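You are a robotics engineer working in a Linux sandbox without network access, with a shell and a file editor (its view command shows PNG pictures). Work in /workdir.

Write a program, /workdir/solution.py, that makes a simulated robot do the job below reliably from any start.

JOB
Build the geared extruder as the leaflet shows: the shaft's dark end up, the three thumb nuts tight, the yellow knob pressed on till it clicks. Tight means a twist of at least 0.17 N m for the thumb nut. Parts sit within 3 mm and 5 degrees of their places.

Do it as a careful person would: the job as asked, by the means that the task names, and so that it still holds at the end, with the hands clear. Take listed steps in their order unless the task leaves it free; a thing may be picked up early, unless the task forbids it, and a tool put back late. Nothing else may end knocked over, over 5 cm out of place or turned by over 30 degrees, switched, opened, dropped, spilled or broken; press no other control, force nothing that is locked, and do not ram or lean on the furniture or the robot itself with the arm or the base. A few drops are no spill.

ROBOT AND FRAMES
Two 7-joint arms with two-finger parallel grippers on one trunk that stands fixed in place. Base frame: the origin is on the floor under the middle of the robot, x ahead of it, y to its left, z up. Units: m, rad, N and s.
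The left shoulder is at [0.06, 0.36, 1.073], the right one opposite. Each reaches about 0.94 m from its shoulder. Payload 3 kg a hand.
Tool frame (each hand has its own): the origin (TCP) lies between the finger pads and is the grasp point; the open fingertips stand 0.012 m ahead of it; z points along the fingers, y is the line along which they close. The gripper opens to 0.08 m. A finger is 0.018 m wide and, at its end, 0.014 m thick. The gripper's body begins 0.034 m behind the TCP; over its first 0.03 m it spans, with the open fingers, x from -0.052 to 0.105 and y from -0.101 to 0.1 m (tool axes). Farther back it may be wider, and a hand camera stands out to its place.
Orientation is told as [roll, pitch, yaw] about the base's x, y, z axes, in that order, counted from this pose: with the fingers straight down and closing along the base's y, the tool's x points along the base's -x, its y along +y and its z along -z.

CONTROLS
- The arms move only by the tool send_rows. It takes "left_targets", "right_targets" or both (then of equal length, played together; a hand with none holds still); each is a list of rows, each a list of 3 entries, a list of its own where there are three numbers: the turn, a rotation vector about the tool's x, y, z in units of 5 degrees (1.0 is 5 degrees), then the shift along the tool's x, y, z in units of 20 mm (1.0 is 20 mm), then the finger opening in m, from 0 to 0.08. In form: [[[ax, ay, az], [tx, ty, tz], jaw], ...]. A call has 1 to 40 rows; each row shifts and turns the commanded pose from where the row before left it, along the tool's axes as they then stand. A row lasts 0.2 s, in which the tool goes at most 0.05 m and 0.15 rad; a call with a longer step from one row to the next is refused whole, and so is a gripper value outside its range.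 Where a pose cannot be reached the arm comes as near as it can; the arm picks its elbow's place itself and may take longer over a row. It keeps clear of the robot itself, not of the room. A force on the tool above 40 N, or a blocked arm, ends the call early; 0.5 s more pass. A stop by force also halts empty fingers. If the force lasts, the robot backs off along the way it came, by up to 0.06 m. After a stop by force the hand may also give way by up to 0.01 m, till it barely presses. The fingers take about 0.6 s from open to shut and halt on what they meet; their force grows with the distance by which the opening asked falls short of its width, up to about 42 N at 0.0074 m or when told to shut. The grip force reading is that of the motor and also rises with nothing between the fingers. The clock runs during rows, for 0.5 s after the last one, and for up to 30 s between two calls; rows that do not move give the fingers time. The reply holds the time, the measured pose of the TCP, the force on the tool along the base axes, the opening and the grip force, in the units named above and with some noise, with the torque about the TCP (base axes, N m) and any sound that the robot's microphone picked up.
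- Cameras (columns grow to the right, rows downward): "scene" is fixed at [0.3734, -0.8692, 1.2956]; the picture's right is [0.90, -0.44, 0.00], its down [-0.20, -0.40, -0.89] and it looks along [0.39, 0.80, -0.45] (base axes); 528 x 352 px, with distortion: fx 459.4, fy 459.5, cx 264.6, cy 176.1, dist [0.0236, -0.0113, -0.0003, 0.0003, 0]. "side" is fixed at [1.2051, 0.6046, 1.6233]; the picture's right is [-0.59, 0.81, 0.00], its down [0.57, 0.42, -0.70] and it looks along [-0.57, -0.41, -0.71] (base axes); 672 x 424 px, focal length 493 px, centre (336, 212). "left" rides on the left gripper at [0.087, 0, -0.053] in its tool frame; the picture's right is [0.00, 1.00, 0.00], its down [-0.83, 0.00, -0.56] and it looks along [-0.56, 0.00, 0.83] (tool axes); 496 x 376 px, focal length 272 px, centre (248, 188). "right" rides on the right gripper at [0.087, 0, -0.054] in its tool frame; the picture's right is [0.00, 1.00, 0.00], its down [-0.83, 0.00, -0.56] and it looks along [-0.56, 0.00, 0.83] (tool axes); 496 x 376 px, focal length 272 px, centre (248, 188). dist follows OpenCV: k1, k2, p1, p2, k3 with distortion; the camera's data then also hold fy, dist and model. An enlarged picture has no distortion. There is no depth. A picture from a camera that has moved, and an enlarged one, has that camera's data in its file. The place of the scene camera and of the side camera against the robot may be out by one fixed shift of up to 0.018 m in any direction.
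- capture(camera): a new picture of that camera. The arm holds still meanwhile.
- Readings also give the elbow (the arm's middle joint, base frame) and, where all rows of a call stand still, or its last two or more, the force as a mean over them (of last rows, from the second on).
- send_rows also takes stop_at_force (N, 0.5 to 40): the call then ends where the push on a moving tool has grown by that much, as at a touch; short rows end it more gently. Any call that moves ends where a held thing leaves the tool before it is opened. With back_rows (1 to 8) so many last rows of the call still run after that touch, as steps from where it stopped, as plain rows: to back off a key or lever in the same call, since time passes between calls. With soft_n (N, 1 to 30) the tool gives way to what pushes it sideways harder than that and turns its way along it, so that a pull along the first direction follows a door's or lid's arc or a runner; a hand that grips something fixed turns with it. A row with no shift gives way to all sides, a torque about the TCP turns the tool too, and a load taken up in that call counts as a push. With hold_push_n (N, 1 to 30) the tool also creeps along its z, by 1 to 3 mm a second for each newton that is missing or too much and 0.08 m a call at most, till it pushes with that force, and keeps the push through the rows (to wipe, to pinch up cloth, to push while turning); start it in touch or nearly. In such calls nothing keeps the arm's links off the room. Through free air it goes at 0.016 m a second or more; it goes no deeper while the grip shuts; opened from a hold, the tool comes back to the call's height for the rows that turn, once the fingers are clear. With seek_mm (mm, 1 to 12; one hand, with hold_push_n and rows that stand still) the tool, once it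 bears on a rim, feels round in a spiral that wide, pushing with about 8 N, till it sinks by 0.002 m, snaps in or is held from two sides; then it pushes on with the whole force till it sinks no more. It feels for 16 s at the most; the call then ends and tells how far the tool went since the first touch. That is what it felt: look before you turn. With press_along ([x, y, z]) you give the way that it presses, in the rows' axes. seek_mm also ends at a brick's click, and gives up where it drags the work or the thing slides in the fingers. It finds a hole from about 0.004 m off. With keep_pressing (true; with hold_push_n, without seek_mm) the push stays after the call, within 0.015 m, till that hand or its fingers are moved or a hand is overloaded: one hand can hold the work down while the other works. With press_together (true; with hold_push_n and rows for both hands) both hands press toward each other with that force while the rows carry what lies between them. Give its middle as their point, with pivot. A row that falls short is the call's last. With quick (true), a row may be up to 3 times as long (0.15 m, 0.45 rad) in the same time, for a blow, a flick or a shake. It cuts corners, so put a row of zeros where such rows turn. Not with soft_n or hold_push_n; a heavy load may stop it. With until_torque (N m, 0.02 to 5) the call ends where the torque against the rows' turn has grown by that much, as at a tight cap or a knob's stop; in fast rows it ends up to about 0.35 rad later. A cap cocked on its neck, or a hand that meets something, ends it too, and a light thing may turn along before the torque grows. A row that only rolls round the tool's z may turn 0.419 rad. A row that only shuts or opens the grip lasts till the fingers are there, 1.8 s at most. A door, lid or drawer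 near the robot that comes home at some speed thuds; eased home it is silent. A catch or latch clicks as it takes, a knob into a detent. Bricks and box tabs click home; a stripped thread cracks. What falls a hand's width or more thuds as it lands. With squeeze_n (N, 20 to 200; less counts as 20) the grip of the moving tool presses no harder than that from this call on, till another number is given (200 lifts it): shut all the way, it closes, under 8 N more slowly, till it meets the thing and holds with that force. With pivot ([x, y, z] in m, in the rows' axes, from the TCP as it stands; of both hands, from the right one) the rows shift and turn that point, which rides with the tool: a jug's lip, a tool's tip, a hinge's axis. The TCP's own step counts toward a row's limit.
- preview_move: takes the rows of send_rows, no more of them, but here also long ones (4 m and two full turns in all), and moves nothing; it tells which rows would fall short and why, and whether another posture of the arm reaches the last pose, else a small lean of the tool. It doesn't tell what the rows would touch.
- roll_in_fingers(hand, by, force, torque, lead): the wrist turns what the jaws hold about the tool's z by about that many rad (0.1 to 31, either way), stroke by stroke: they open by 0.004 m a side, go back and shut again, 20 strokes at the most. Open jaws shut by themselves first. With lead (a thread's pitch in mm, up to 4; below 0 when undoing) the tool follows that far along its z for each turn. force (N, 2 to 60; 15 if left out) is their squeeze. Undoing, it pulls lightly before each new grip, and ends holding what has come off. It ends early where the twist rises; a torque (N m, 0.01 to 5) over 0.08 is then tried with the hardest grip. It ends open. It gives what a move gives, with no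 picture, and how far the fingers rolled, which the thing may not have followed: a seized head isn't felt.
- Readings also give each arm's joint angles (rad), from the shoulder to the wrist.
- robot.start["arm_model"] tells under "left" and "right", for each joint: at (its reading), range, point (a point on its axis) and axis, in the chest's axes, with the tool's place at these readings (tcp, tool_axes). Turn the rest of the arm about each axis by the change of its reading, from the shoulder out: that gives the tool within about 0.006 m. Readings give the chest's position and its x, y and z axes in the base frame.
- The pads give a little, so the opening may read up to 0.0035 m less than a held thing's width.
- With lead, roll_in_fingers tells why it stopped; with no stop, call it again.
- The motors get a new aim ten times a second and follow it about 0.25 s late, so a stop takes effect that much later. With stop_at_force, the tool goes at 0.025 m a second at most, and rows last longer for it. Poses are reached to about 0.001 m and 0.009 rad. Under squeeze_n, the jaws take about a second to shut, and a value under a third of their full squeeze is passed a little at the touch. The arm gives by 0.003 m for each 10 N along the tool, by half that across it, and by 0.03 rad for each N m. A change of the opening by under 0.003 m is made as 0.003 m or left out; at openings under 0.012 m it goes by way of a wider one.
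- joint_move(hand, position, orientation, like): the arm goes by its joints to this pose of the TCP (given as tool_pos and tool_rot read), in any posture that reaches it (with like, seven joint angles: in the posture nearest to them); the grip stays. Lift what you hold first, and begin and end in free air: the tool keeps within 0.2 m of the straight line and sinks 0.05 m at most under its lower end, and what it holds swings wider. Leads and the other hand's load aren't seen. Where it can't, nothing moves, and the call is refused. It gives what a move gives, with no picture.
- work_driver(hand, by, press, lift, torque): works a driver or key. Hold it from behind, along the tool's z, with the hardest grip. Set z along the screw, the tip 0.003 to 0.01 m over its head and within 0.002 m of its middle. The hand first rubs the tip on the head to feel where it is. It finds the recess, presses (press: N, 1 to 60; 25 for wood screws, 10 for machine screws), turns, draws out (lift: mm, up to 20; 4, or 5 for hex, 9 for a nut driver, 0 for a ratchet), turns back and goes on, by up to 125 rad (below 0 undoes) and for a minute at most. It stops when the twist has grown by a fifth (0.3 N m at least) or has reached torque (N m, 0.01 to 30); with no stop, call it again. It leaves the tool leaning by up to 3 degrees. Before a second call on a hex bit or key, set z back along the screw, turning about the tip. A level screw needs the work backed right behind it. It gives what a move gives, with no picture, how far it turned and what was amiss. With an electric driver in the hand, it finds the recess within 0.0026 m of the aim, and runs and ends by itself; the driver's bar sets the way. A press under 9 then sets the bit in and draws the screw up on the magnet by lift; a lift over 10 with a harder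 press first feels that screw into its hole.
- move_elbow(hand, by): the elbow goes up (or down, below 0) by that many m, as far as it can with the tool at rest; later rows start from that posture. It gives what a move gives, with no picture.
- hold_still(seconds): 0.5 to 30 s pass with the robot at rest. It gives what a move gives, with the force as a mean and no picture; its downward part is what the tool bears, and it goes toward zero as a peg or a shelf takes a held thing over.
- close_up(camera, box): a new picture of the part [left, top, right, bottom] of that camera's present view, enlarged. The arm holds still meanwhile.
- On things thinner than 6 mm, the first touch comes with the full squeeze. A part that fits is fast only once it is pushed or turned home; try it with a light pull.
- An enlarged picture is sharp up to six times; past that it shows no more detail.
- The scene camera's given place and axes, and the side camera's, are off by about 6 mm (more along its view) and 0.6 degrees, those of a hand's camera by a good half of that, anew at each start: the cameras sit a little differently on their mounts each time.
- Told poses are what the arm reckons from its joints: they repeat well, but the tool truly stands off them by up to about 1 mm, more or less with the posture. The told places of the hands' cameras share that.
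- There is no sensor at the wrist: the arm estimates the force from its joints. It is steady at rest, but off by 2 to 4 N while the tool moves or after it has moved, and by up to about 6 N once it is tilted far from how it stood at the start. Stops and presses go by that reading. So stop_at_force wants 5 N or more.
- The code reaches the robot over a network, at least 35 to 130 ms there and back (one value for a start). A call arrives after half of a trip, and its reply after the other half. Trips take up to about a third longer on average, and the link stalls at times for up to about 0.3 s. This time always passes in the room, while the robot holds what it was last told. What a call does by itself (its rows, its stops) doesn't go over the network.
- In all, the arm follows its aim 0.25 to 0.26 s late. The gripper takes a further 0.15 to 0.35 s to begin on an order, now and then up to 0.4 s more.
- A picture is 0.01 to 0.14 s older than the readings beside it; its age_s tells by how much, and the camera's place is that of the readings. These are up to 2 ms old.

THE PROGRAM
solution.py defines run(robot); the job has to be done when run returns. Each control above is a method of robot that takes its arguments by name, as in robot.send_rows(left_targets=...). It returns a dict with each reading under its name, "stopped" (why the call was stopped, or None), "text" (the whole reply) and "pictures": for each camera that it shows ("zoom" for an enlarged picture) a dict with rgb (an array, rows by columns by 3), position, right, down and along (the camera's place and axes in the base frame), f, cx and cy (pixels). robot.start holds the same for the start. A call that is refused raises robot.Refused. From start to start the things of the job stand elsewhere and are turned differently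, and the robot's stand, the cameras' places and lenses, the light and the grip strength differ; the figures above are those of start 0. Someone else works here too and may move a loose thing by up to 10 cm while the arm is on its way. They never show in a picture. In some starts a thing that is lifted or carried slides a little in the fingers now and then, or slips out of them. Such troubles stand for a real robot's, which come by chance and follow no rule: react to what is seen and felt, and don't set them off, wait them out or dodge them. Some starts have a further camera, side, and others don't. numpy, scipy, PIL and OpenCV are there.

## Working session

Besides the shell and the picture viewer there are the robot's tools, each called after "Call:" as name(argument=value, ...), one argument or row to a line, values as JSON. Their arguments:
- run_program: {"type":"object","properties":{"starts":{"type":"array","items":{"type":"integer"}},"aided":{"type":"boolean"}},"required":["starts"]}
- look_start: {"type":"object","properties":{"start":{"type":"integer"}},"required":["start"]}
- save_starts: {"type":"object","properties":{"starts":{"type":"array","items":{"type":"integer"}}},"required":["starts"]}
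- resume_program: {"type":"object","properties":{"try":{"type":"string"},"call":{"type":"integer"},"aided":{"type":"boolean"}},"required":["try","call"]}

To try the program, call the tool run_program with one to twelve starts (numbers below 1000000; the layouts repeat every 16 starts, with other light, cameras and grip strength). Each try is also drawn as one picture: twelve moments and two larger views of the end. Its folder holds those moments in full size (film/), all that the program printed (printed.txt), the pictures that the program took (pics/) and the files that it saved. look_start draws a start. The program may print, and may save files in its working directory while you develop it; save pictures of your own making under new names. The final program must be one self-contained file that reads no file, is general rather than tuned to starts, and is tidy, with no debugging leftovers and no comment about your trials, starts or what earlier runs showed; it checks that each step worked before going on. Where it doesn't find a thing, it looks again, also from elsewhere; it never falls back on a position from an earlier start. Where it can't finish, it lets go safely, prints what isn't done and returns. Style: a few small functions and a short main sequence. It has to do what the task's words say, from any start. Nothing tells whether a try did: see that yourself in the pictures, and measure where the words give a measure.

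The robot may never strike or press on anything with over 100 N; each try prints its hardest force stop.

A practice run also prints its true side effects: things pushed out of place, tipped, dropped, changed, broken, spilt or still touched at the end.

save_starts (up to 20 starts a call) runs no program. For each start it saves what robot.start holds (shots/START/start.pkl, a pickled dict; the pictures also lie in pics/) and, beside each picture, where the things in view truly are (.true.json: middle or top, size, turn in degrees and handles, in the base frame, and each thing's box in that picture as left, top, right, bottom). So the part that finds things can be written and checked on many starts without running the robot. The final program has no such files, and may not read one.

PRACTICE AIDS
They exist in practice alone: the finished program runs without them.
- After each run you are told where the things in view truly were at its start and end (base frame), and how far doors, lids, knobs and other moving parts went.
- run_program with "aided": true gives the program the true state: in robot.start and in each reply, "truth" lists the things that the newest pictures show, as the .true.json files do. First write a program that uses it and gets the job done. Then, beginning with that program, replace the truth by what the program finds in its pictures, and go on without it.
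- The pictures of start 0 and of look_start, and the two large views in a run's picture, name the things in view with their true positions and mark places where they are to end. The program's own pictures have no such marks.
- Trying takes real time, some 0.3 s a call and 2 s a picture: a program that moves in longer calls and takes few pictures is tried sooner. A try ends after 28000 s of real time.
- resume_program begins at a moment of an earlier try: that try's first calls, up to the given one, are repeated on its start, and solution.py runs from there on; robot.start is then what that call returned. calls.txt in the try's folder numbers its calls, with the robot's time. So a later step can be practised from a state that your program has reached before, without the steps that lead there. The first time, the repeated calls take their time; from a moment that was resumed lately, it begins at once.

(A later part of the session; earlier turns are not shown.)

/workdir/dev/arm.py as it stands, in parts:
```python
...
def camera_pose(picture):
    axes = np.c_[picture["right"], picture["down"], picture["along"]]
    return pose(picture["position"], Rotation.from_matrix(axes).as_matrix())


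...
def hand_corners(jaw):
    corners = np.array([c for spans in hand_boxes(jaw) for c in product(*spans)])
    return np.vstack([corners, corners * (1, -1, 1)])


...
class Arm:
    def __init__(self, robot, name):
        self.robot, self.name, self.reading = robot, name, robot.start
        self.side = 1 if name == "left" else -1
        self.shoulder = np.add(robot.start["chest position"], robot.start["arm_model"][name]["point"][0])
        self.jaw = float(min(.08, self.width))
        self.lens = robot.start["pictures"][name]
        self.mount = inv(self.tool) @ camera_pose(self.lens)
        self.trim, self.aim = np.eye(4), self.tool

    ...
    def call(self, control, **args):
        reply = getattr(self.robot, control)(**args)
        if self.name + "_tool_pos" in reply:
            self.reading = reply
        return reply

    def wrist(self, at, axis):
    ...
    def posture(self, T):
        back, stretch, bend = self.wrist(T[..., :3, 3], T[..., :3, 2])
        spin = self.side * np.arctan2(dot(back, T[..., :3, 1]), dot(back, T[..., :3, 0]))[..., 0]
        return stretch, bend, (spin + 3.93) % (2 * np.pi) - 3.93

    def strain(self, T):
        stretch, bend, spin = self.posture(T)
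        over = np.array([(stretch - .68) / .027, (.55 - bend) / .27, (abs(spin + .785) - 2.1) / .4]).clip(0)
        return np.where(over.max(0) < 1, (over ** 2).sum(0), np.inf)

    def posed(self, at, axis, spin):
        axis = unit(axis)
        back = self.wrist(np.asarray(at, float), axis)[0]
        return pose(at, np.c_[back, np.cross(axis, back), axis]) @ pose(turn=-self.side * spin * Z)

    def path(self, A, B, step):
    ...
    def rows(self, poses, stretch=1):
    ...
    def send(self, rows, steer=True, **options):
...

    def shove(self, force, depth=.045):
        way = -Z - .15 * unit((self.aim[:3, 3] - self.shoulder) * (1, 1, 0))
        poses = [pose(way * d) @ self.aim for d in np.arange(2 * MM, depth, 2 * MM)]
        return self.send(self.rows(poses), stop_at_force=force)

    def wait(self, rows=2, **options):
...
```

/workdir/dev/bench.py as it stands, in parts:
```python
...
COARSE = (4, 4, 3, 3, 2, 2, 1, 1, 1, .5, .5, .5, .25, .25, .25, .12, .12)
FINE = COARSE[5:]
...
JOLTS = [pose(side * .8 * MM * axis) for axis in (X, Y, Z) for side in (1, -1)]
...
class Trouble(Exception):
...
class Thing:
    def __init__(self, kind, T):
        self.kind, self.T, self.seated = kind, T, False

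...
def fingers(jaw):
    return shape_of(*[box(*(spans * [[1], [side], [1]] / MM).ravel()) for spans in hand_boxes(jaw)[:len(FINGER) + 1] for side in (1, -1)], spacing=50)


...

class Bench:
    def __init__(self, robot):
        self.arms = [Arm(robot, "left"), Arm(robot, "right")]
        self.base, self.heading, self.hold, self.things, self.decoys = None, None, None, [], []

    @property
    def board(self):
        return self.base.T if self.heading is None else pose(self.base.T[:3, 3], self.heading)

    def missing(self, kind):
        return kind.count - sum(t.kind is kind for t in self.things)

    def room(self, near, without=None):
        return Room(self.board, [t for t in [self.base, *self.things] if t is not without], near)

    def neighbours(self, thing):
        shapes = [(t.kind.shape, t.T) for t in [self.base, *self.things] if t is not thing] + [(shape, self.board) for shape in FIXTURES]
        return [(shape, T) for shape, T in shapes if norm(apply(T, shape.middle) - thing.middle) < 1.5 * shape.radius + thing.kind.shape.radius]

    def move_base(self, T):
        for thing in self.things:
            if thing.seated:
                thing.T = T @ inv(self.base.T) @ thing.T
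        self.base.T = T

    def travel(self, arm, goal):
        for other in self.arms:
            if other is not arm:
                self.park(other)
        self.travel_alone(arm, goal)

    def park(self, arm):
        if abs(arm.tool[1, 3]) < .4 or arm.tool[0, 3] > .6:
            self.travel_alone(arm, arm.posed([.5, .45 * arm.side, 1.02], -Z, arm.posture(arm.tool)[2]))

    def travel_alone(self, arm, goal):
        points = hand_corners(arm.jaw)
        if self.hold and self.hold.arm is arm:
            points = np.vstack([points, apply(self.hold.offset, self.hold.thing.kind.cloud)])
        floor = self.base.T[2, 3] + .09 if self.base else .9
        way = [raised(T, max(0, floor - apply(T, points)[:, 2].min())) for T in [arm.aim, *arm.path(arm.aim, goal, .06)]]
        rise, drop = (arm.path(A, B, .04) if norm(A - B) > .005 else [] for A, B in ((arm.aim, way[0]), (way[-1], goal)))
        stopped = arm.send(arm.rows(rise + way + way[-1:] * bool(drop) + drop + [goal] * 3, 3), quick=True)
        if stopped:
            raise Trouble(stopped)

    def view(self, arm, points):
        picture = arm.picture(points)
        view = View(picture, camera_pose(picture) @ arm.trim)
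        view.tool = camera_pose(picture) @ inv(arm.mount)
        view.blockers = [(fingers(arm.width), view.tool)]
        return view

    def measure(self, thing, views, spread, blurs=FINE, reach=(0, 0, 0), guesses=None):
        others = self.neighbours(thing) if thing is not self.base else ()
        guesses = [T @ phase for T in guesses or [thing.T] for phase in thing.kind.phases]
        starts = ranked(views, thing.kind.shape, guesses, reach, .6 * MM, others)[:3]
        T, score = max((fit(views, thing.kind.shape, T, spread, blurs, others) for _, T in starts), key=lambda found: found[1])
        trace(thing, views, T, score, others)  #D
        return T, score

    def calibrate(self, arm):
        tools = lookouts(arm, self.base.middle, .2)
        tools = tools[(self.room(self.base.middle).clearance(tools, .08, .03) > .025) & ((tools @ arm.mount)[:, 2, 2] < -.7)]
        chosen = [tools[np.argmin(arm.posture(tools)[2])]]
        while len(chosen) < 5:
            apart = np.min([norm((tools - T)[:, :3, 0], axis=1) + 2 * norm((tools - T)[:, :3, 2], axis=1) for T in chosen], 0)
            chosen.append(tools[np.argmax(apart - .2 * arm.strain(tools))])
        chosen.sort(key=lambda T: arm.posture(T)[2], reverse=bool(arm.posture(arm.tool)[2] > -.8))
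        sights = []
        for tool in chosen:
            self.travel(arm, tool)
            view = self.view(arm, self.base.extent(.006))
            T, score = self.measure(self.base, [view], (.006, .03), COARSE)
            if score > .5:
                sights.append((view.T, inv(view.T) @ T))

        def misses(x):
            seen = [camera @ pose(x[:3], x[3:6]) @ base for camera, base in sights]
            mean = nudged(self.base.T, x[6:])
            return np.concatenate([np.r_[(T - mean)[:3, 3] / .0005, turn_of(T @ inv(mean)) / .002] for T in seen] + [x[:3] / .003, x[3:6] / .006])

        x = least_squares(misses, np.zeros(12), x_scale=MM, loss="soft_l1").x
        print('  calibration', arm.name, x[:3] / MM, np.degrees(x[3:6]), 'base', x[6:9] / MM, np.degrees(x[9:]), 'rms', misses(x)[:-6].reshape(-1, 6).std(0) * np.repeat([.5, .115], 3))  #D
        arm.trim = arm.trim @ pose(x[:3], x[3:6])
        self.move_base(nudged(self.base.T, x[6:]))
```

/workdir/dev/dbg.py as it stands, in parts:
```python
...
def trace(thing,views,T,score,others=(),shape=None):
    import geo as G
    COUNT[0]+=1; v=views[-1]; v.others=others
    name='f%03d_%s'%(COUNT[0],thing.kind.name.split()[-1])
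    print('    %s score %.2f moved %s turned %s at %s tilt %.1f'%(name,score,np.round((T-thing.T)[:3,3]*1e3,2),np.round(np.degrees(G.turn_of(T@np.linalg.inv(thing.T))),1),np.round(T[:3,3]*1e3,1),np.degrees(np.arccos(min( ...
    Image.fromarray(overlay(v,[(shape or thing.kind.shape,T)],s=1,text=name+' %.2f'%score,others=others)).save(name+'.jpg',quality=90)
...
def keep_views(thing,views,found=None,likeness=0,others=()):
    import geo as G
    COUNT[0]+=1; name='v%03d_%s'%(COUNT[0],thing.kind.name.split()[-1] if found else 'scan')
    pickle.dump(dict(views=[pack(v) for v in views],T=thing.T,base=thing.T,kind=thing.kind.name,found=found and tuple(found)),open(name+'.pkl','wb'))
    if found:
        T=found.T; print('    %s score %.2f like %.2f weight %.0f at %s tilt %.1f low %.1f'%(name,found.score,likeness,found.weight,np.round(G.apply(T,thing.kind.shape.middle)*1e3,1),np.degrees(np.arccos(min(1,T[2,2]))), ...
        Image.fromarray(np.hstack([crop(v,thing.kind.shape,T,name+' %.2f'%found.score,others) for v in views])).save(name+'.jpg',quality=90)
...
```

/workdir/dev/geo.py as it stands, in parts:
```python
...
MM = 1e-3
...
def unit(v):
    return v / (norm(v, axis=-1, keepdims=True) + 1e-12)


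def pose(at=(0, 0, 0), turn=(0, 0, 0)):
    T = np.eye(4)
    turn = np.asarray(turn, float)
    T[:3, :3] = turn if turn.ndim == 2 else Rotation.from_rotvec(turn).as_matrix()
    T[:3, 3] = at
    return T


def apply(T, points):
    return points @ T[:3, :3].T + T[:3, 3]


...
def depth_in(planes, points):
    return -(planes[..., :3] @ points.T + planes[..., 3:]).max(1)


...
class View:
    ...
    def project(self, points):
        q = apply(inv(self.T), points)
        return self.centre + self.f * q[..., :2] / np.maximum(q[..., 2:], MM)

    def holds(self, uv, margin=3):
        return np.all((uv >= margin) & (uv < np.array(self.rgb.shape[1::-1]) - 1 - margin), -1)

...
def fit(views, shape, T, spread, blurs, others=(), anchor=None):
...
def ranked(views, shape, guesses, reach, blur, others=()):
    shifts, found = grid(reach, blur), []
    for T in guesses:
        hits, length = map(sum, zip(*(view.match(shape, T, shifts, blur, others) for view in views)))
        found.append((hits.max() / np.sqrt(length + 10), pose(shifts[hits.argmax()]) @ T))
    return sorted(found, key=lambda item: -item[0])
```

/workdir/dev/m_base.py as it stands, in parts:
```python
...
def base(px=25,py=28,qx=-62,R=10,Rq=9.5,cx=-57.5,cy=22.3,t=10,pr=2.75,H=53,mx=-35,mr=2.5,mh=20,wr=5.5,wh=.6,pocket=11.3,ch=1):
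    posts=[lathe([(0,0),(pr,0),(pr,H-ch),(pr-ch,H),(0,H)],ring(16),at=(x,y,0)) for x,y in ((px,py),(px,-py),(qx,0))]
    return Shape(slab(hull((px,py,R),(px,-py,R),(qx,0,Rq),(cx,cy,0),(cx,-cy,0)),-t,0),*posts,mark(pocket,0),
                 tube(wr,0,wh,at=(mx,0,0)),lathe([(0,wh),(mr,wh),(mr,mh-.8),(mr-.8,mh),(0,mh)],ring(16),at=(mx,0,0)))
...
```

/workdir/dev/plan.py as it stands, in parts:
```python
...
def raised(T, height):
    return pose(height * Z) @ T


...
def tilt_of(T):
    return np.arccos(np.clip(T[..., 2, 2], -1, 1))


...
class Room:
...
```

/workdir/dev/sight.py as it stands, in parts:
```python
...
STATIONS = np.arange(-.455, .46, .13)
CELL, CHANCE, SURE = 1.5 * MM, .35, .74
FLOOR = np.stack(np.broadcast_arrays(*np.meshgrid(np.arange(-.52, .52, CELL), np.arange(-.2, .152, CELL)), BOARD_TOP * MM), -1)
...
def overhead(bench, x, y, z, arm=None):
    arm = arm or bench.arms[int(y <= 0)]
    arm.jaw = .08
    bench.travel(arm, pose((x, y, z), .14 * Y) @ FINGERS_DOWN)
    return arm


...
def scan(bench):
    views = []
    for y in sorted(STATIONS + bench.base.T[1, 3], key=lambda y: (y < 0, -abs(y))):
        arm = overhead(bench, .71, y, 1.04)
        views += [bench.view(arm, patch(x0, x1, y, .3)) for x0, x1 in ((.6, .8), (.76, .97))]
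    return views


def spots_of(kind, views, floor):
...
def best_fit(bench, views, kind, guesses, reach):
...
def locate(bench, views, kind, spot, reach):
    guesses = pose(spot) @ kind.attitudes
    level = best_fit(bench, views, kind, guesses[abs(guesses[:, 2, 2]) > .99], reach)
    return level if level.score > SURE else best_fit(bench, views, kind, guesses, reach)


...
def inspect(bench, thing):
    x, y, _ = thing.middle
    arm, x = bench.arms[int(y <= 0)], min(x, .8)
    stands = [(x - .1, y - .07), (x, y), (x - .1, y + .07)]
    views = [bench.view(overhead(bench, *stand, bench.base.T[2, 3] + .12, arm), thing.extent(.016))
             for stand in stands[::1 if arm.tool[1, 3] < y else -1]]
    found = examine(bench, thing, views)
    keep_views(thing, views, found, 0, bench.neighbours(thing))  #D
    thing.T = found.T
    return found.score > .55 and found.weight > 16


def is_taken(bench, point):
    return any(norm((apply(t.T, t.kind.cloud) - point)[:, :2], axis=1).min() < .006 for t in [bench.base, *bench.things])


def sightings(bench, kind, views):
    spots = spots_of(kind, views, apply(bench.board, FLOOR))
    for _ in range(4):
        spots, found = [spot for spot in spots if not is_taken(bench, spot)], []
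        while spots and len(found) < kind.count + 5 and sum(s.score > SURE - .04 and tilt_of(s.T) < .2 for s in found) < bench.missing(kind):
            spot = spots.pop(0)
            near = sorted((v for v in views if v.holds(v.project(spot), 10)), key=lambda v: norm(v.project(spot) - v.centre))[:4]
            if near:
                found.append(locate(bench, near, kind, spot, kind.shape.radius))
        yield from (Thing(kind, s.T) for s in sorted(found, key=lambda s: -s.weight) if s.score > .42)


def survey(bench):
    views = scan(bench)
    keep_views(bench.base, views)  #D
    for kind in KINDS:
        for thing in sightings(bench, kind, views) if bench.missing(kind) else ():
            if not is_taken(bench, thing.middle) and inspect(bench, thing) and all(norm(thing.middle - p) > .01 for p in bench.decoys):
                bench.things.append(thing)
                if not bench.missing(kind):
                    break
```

View /workdir/runs/031_start59/film.png

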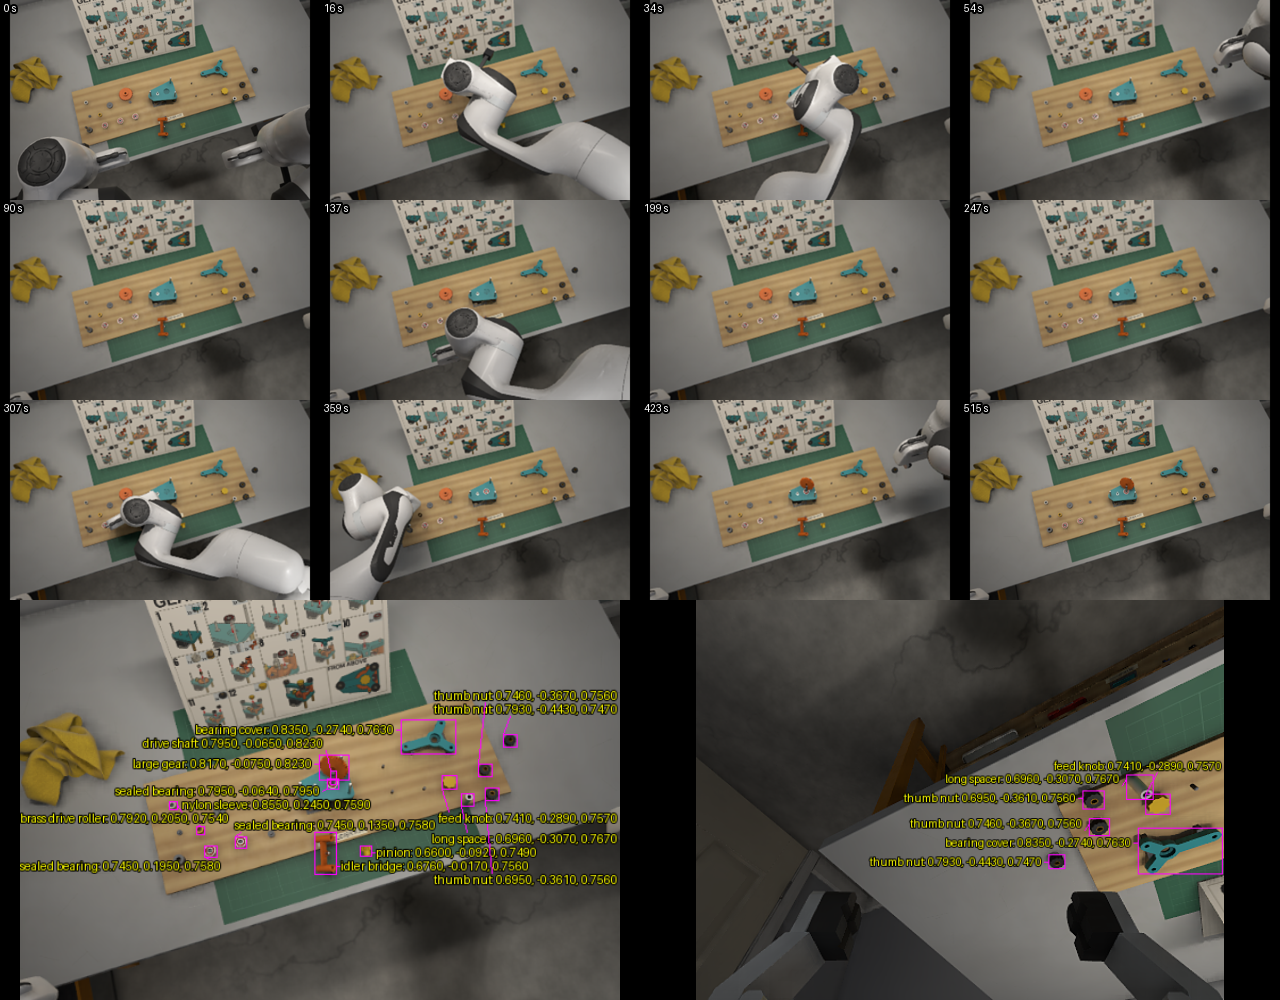

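```bash
cd /workdir/dev; python3 - <<'E'
import re
def sub(f,a,b,n=1):
    s=open(f).read(); assert s.count(a)>=1,(f,a); open(f,'w').write(s.replace(a,b) if n==0 else s.replace(a,b,n))
sub('arm.py','(stretch - .68) / .027','(stretch - .68) / .034')
sub('arm.py','''    def shove(self, force, depth=.045):
        way = -Z - .15 * unit((self.aim[:3, 3] - self.shoulder) * (1, 1, 0))
        poses = [pose(way * d) @ self.aim for d in np.arange(2 * MM, depth, 2 * MM)]
        return self.send(self.rows(poses), stop_at_force=force)
''','''    def shove(self, force, free=0):
        inward = .15 * unit((self.shoulder - self.aim[:3, 3]) * (1, 1, 0))
        poses = [pose(inward * max(0, d - free) - d * Z) @ self.aim for d in np.arange(2 * MM, free + .03, 2 * MM)]
        return self.send(self.rows(poses), stop_at_force=force)
''')
sub('arm.py','self.trim, self.aim = np.eye(4), self.tool','self.trim, self.aim, self.clicks = np.eye(4), self.tool, 0')
sub('arm.py','''            self.reading = reply
''','''            self.reading = reply
        self.clicks += any("heard" in line and ("snap" in line or "click" in line) for line in reply["text"].splitlines())
''')

s=open('bench.py').read()
a=s.index('class Bench:'); b=s.index('    def calibrate')
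s=s[:a]+'''class Bench:
    def __init__(self, robot):
        self.arms = [Arm(robot, "left"), Arm(robot, "right")]
        self.arm, self.base, self.heading, self.hold = None, None, None, None
        self.things, self.decoys, self.surveys = [], [], 0

    @property
    def board(self):
        return self.base.T if self.heading is None else pose(self.base.T[:3, 3], self.heading)

    def missing(self, kind):
        return kind.count - sum(t.kind is kind for t in self.things)

    def mounted(self, kind):
        return next(t for t in self.things if t.kind is kind and t.seat)

    def standing(self, without=None):
        return [t for t in [self.base, *self.things] if t is not without and not (self.hold and t is self.hold.thing)]

    def room(self, near, without=None):
        return Room(self.board, self.standing(without), near)

    def neighbours(self, thing):
        shapes = [(t.kind.shape, t.T) for t in self.standing(thing)] + [(shape, self.board) for shape in FIXTURES]
        return [(shape, T) for shape, T in shapes if norm(apply(T, shape.middle) - thing.middle) < 1.5 * shape.radius + thing.kind.shape.radius]

    def move_base(self, T):
        for thing in self.things:
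            if thing.seat:
                thing.T = T @ inv(self.base.T) @ thing.T
        self.base.T = T

    def aloft(self, arm, tool):
        points = hand_corners(arm.jaw)
        if self.hold and self.hold.arm is arm:
            points = np.vstack([points, apply(self.hold.offset, self.hold.thing.kind.cloud)])
        floor = self.base.T[2, 3] + HEADROOM if self.base else .9
        return raised(tool, max(0, floor - apply(tool, points)[:, 2].min()))

    def fly(self, arm, goal):
        way = [self.aloft(arm, T) for T in [arm.aim, *arm.path(arm.aim, goal, .06)]]
        rise, drop = (arm.path(A, B, .04) if norm(A - B) > .005 else [] for A, B in ((arm.aim, way[0]), (way[-1], goal)))
        stopped = arm.send(arm.rows(rise + way + way[-1:] * bool(drop) + drop + [goal] * 3, 1 if self.hold else 3), quick=not self.hold)
        if stopped:
            raise Trouble(stopped)

    def park(self, arm):
        if abs(arm.tool[1, 3]) < .4 or arm.tool[0, 3] > .6:
            self.fly(arm, arm.posed([.5, .45 * arm.side, 1.02], -Z, arm.posture(arm.tool)[2]))

    def travel(self, arm, goal):
        for other in self.arms:
            if other is not arm:
                self.park(other)
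        self.arm = arm
        self.fly(arm, goal)

    def view(self, arm, points):
        picture = arm.picture(points)
        view = View(picture, camera_pose(picture) @ arm.trim)
        view.tool = camera_pose(picture) @ inv(arm.mount)
        view.blockers = [(fingers(arm.width), view.tool)]
        if self.hold:
            view.blockers.append((self.hold.thing.kind.shape, view.tool @ self.hold.offset))
        return view

    def look(self, arm, goal, points):
        high = self.aloft(arm, goal)
        step = .42 * norm((high @ arm.mount)[:3, 3] - points.mean(0)) * unit(goal[:3, 1] * (1, 1, 0))
        aside = min(pose(step) @ high, pose(-step) @ high, key=lambda T: min(arm.strain(T), 3) + norm((T - arm.aim)[:3, 3]))
        views = []
        for tool in (aside, goal):
            self.travel(arm, tool)
            views.append(self.view(arm, points))
        return views

    def measure(self, thing, views, spread, reach=(0, 0, 0), guesses=None, blurs=FINE):
        def best(starts, blurs):
            return max((fit(views, shape, T, spread, blurs, others, thing.T[:3, 3]) for T in starts), key=lambda found: found[1])

        shape, others = thing.kind.shape, self.neighbours(thing) if thing is not self.base else ()
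        guesses = [T @ phase for T in guesses or [thing.T] for phase in thing.kind.phases]
        T, score = best([T for _, T in ranked(views, shape, guesses, reach, .6 * MM, others)[:3]], blurs)
        if score < .6:
            T, score = best([T] + [jolt @ T for jolt in JOLTS], FINE[-5:])
        trace(thing, views, T, score, others)  #D
        return T, score

'''+s[b:]
s=s.replace('self.kind, self.T, self.seated = kind, T, False','self.kind, self.T, self.seat, self.failures = kind, T, None, 0')
s=s.replace('self.measure(self.base, [view], (.006, .03), COARSE)','self.measure(self.base, [view], (.006, .03), blurs=COARSE)')
s=s.replace('CUBE = ','HEADROOM = .085\nCUBE = ')
open('bench.py','w').write(s)

s=open('sight.py').read()
s=s.replace('''    for y in sorted(STATIONS + bench.base.T[1, 3], key=lambda y: (y < 0, -abs(y))):
        arm = overhead(bench, .71, y, 1.04)
''','''    x, aside = ((.71, 0), (.74, .045), (.68, -.045))[bench.surveys % 3]
    for y in sorted(STATIONS + bench.base.T[1, 3] + aside, key=lambda y: (y < 0, -abs(y))):
        arm = overhead(bench, x, y, 1.04)
''').replace('''((.6, .8), (.76, .97))]
''','''((.6, .8), (.76, .97))]
    bench.surveys += 1
''')
s=s.replace('min(x, .8)','min(x, .76)')
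a=s.index('def is_taken')
s=s[:a]+'''def is_taken(bench, point):
    """Whether a known thing lies at this point, or right above or below it on the board."""
    axes = 2 if (point - bench.base.T[:3, 3])[2] < -.01 else 3
    return any(norm((apply(t.T, t.kind.cloud) - point)[:, :axes], axis=1).min() < (.006 if axes == 2 else .001) for t in bench.standing())


def clashes(bench, thing):
    cloud = apply(thing.T, thing.kind.cloud)
    inside = [depth_in(t.kind.shape.planes, apply(inv(t.T), cloud)).max(0) > -.3 * MM for t in bench.standing(thing)]
    return np.any(inside, 0).mean() > .55 or any(norm(thing.middle - point) < .01 for point in bench.decoys)


def sightings(bench, kind, views, spots, rounds):
    for _ in range(rounds):
        spots, found = [spot for spot in spots if not is_taken(bench, spot)], []
        while spots and len(found) < kind.count + 5 and sum(s.score > SURE - .04 and tilt_of(s.T) < .2 for s in found) < bench.missing(kind):
            spot = spots.pop(0)
            near = sorted((v for v in views if v.holds(v.project(spot), 10)), key=lambda v: norm(v.project(spot) - v.centre))[:4]
            if near:
                found.append(locate(bench, near, kind, spot, kind.shape.radius))
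        yield from sorted(found, key=lambda s: -s.weight)


def on_board(bench, kind, views):
    doubtful = []
    for s in sightings(bench, kind, views, spots_of(kind, views, apply(bench.board, FLOOR)), 5):
        if s.score > .45:
            yield s
        else:
            doubtful.append(s)
    yield from [s for s in sorted(doubtful, key=lambda s: -s.score) if s.score > .28][:5]


def on_assembly(bench, kind):
    views = views_round(bench, bench.base, .01)
    spots = apply(bench.base.T, np.array(list(product(range(-65, 36, 20), range(-40, 41, 20), (8, 28, 48)))) * MM)
    found = [best_fit(bench, views, kind, pose(spot) @ kind.attitudes, .011) for spot in likely_spots(bench, kind, views, spots)]
    yield from [s for s in sorted(found, key=lambda s: -s.weight) if s.score > .4 and not clashes(bench, Thing(kind, s.T))][:4]


def survey(bench):
    views = scan(bench)
    keep_views(bench.base, views)  #D
    for kind in KINDS:
        for s in chain(on_board(bench, kind, views), on_assembly(bench, kind)) if bench.missing(kind) else ():
            thing = Thing(kind, s.T)
            if not is_taken(bench, thing.middle) and inspect(bench, thing) and not clashes(bench, thing):
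                bench.things.append(thing)
                if not bench.missing(kind):
                    break
'''
open('sight.py','w').write(s)
E
sed -n 1,20p /workdir/runs/031_start59/calls.txt | cut -c1-120; ls /workdir/runs/031_start59/*.pkl
```

```text
1 2.9 s send_rows
2 5.3 s send_rows
3 5.4 s close_up
4 8.4 s send_rows
5 8.5 s close_up
6 11.2 s send_rows
7 11.3 s close_up
8 14.2 s send_rows
9 14.3 s close_up
10 16.4 s send_rows
11 16.5 s close_up
12 19.2 s send_rows
13 19.3 s close_up
14 22.7 s send_rows
15 25.9 s send_rows
16 26.0 s close_up
17 28.7 s send_rows
18 28.8 s close_up
19 31.9 s send_rows
20 32.0 s close_up
/workdir/runs/031_start59/ck_0.pkl
/workdir/runs/031_start59/ck_1.pkl
/workdir/runs/031_start59/ck_2.pkl
/workdir/runs/031_start59/v012_scan.pkl
/workdir/runs/031_start59/v013_cover.pkl
/workdir/runs/031_start59/v014_gear.pkl
/workdir/runs/031_start59/v015_bridge.pkl
/workdir/runs/031_start59/v016_knob.pkl
/workdir/runs/031_start59/v017_bearing.pkl
/workdir/runs/031_start59/v018_bearing.pkl
/workdir/runs/031_start59/v019_bearing.pkl
/workdir/runs/031_start59/v020_nut.pkl
/workdir/runs/031_start59/v021_nut.pkl
/workdir/runs/031_start59/v022_nut.pkl
/workdir/runs/031_start59/v023_pinion.pkl
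/workdir/runs/031_start59/v024_roller.pkl
/workdir/runs/031_start59/v025_sleeve.pkl
/workdir/runs/031_start59/v026_shaft.pkl
/workdir/runs/031_start59/v027_spacer.pkl
/workdir/runs/031_start59/v042_gear.pkl
/workdir/runs/031_start59/v043_scan.pkl
/workdir/runs/031_start59/v044_scan.pkl
```

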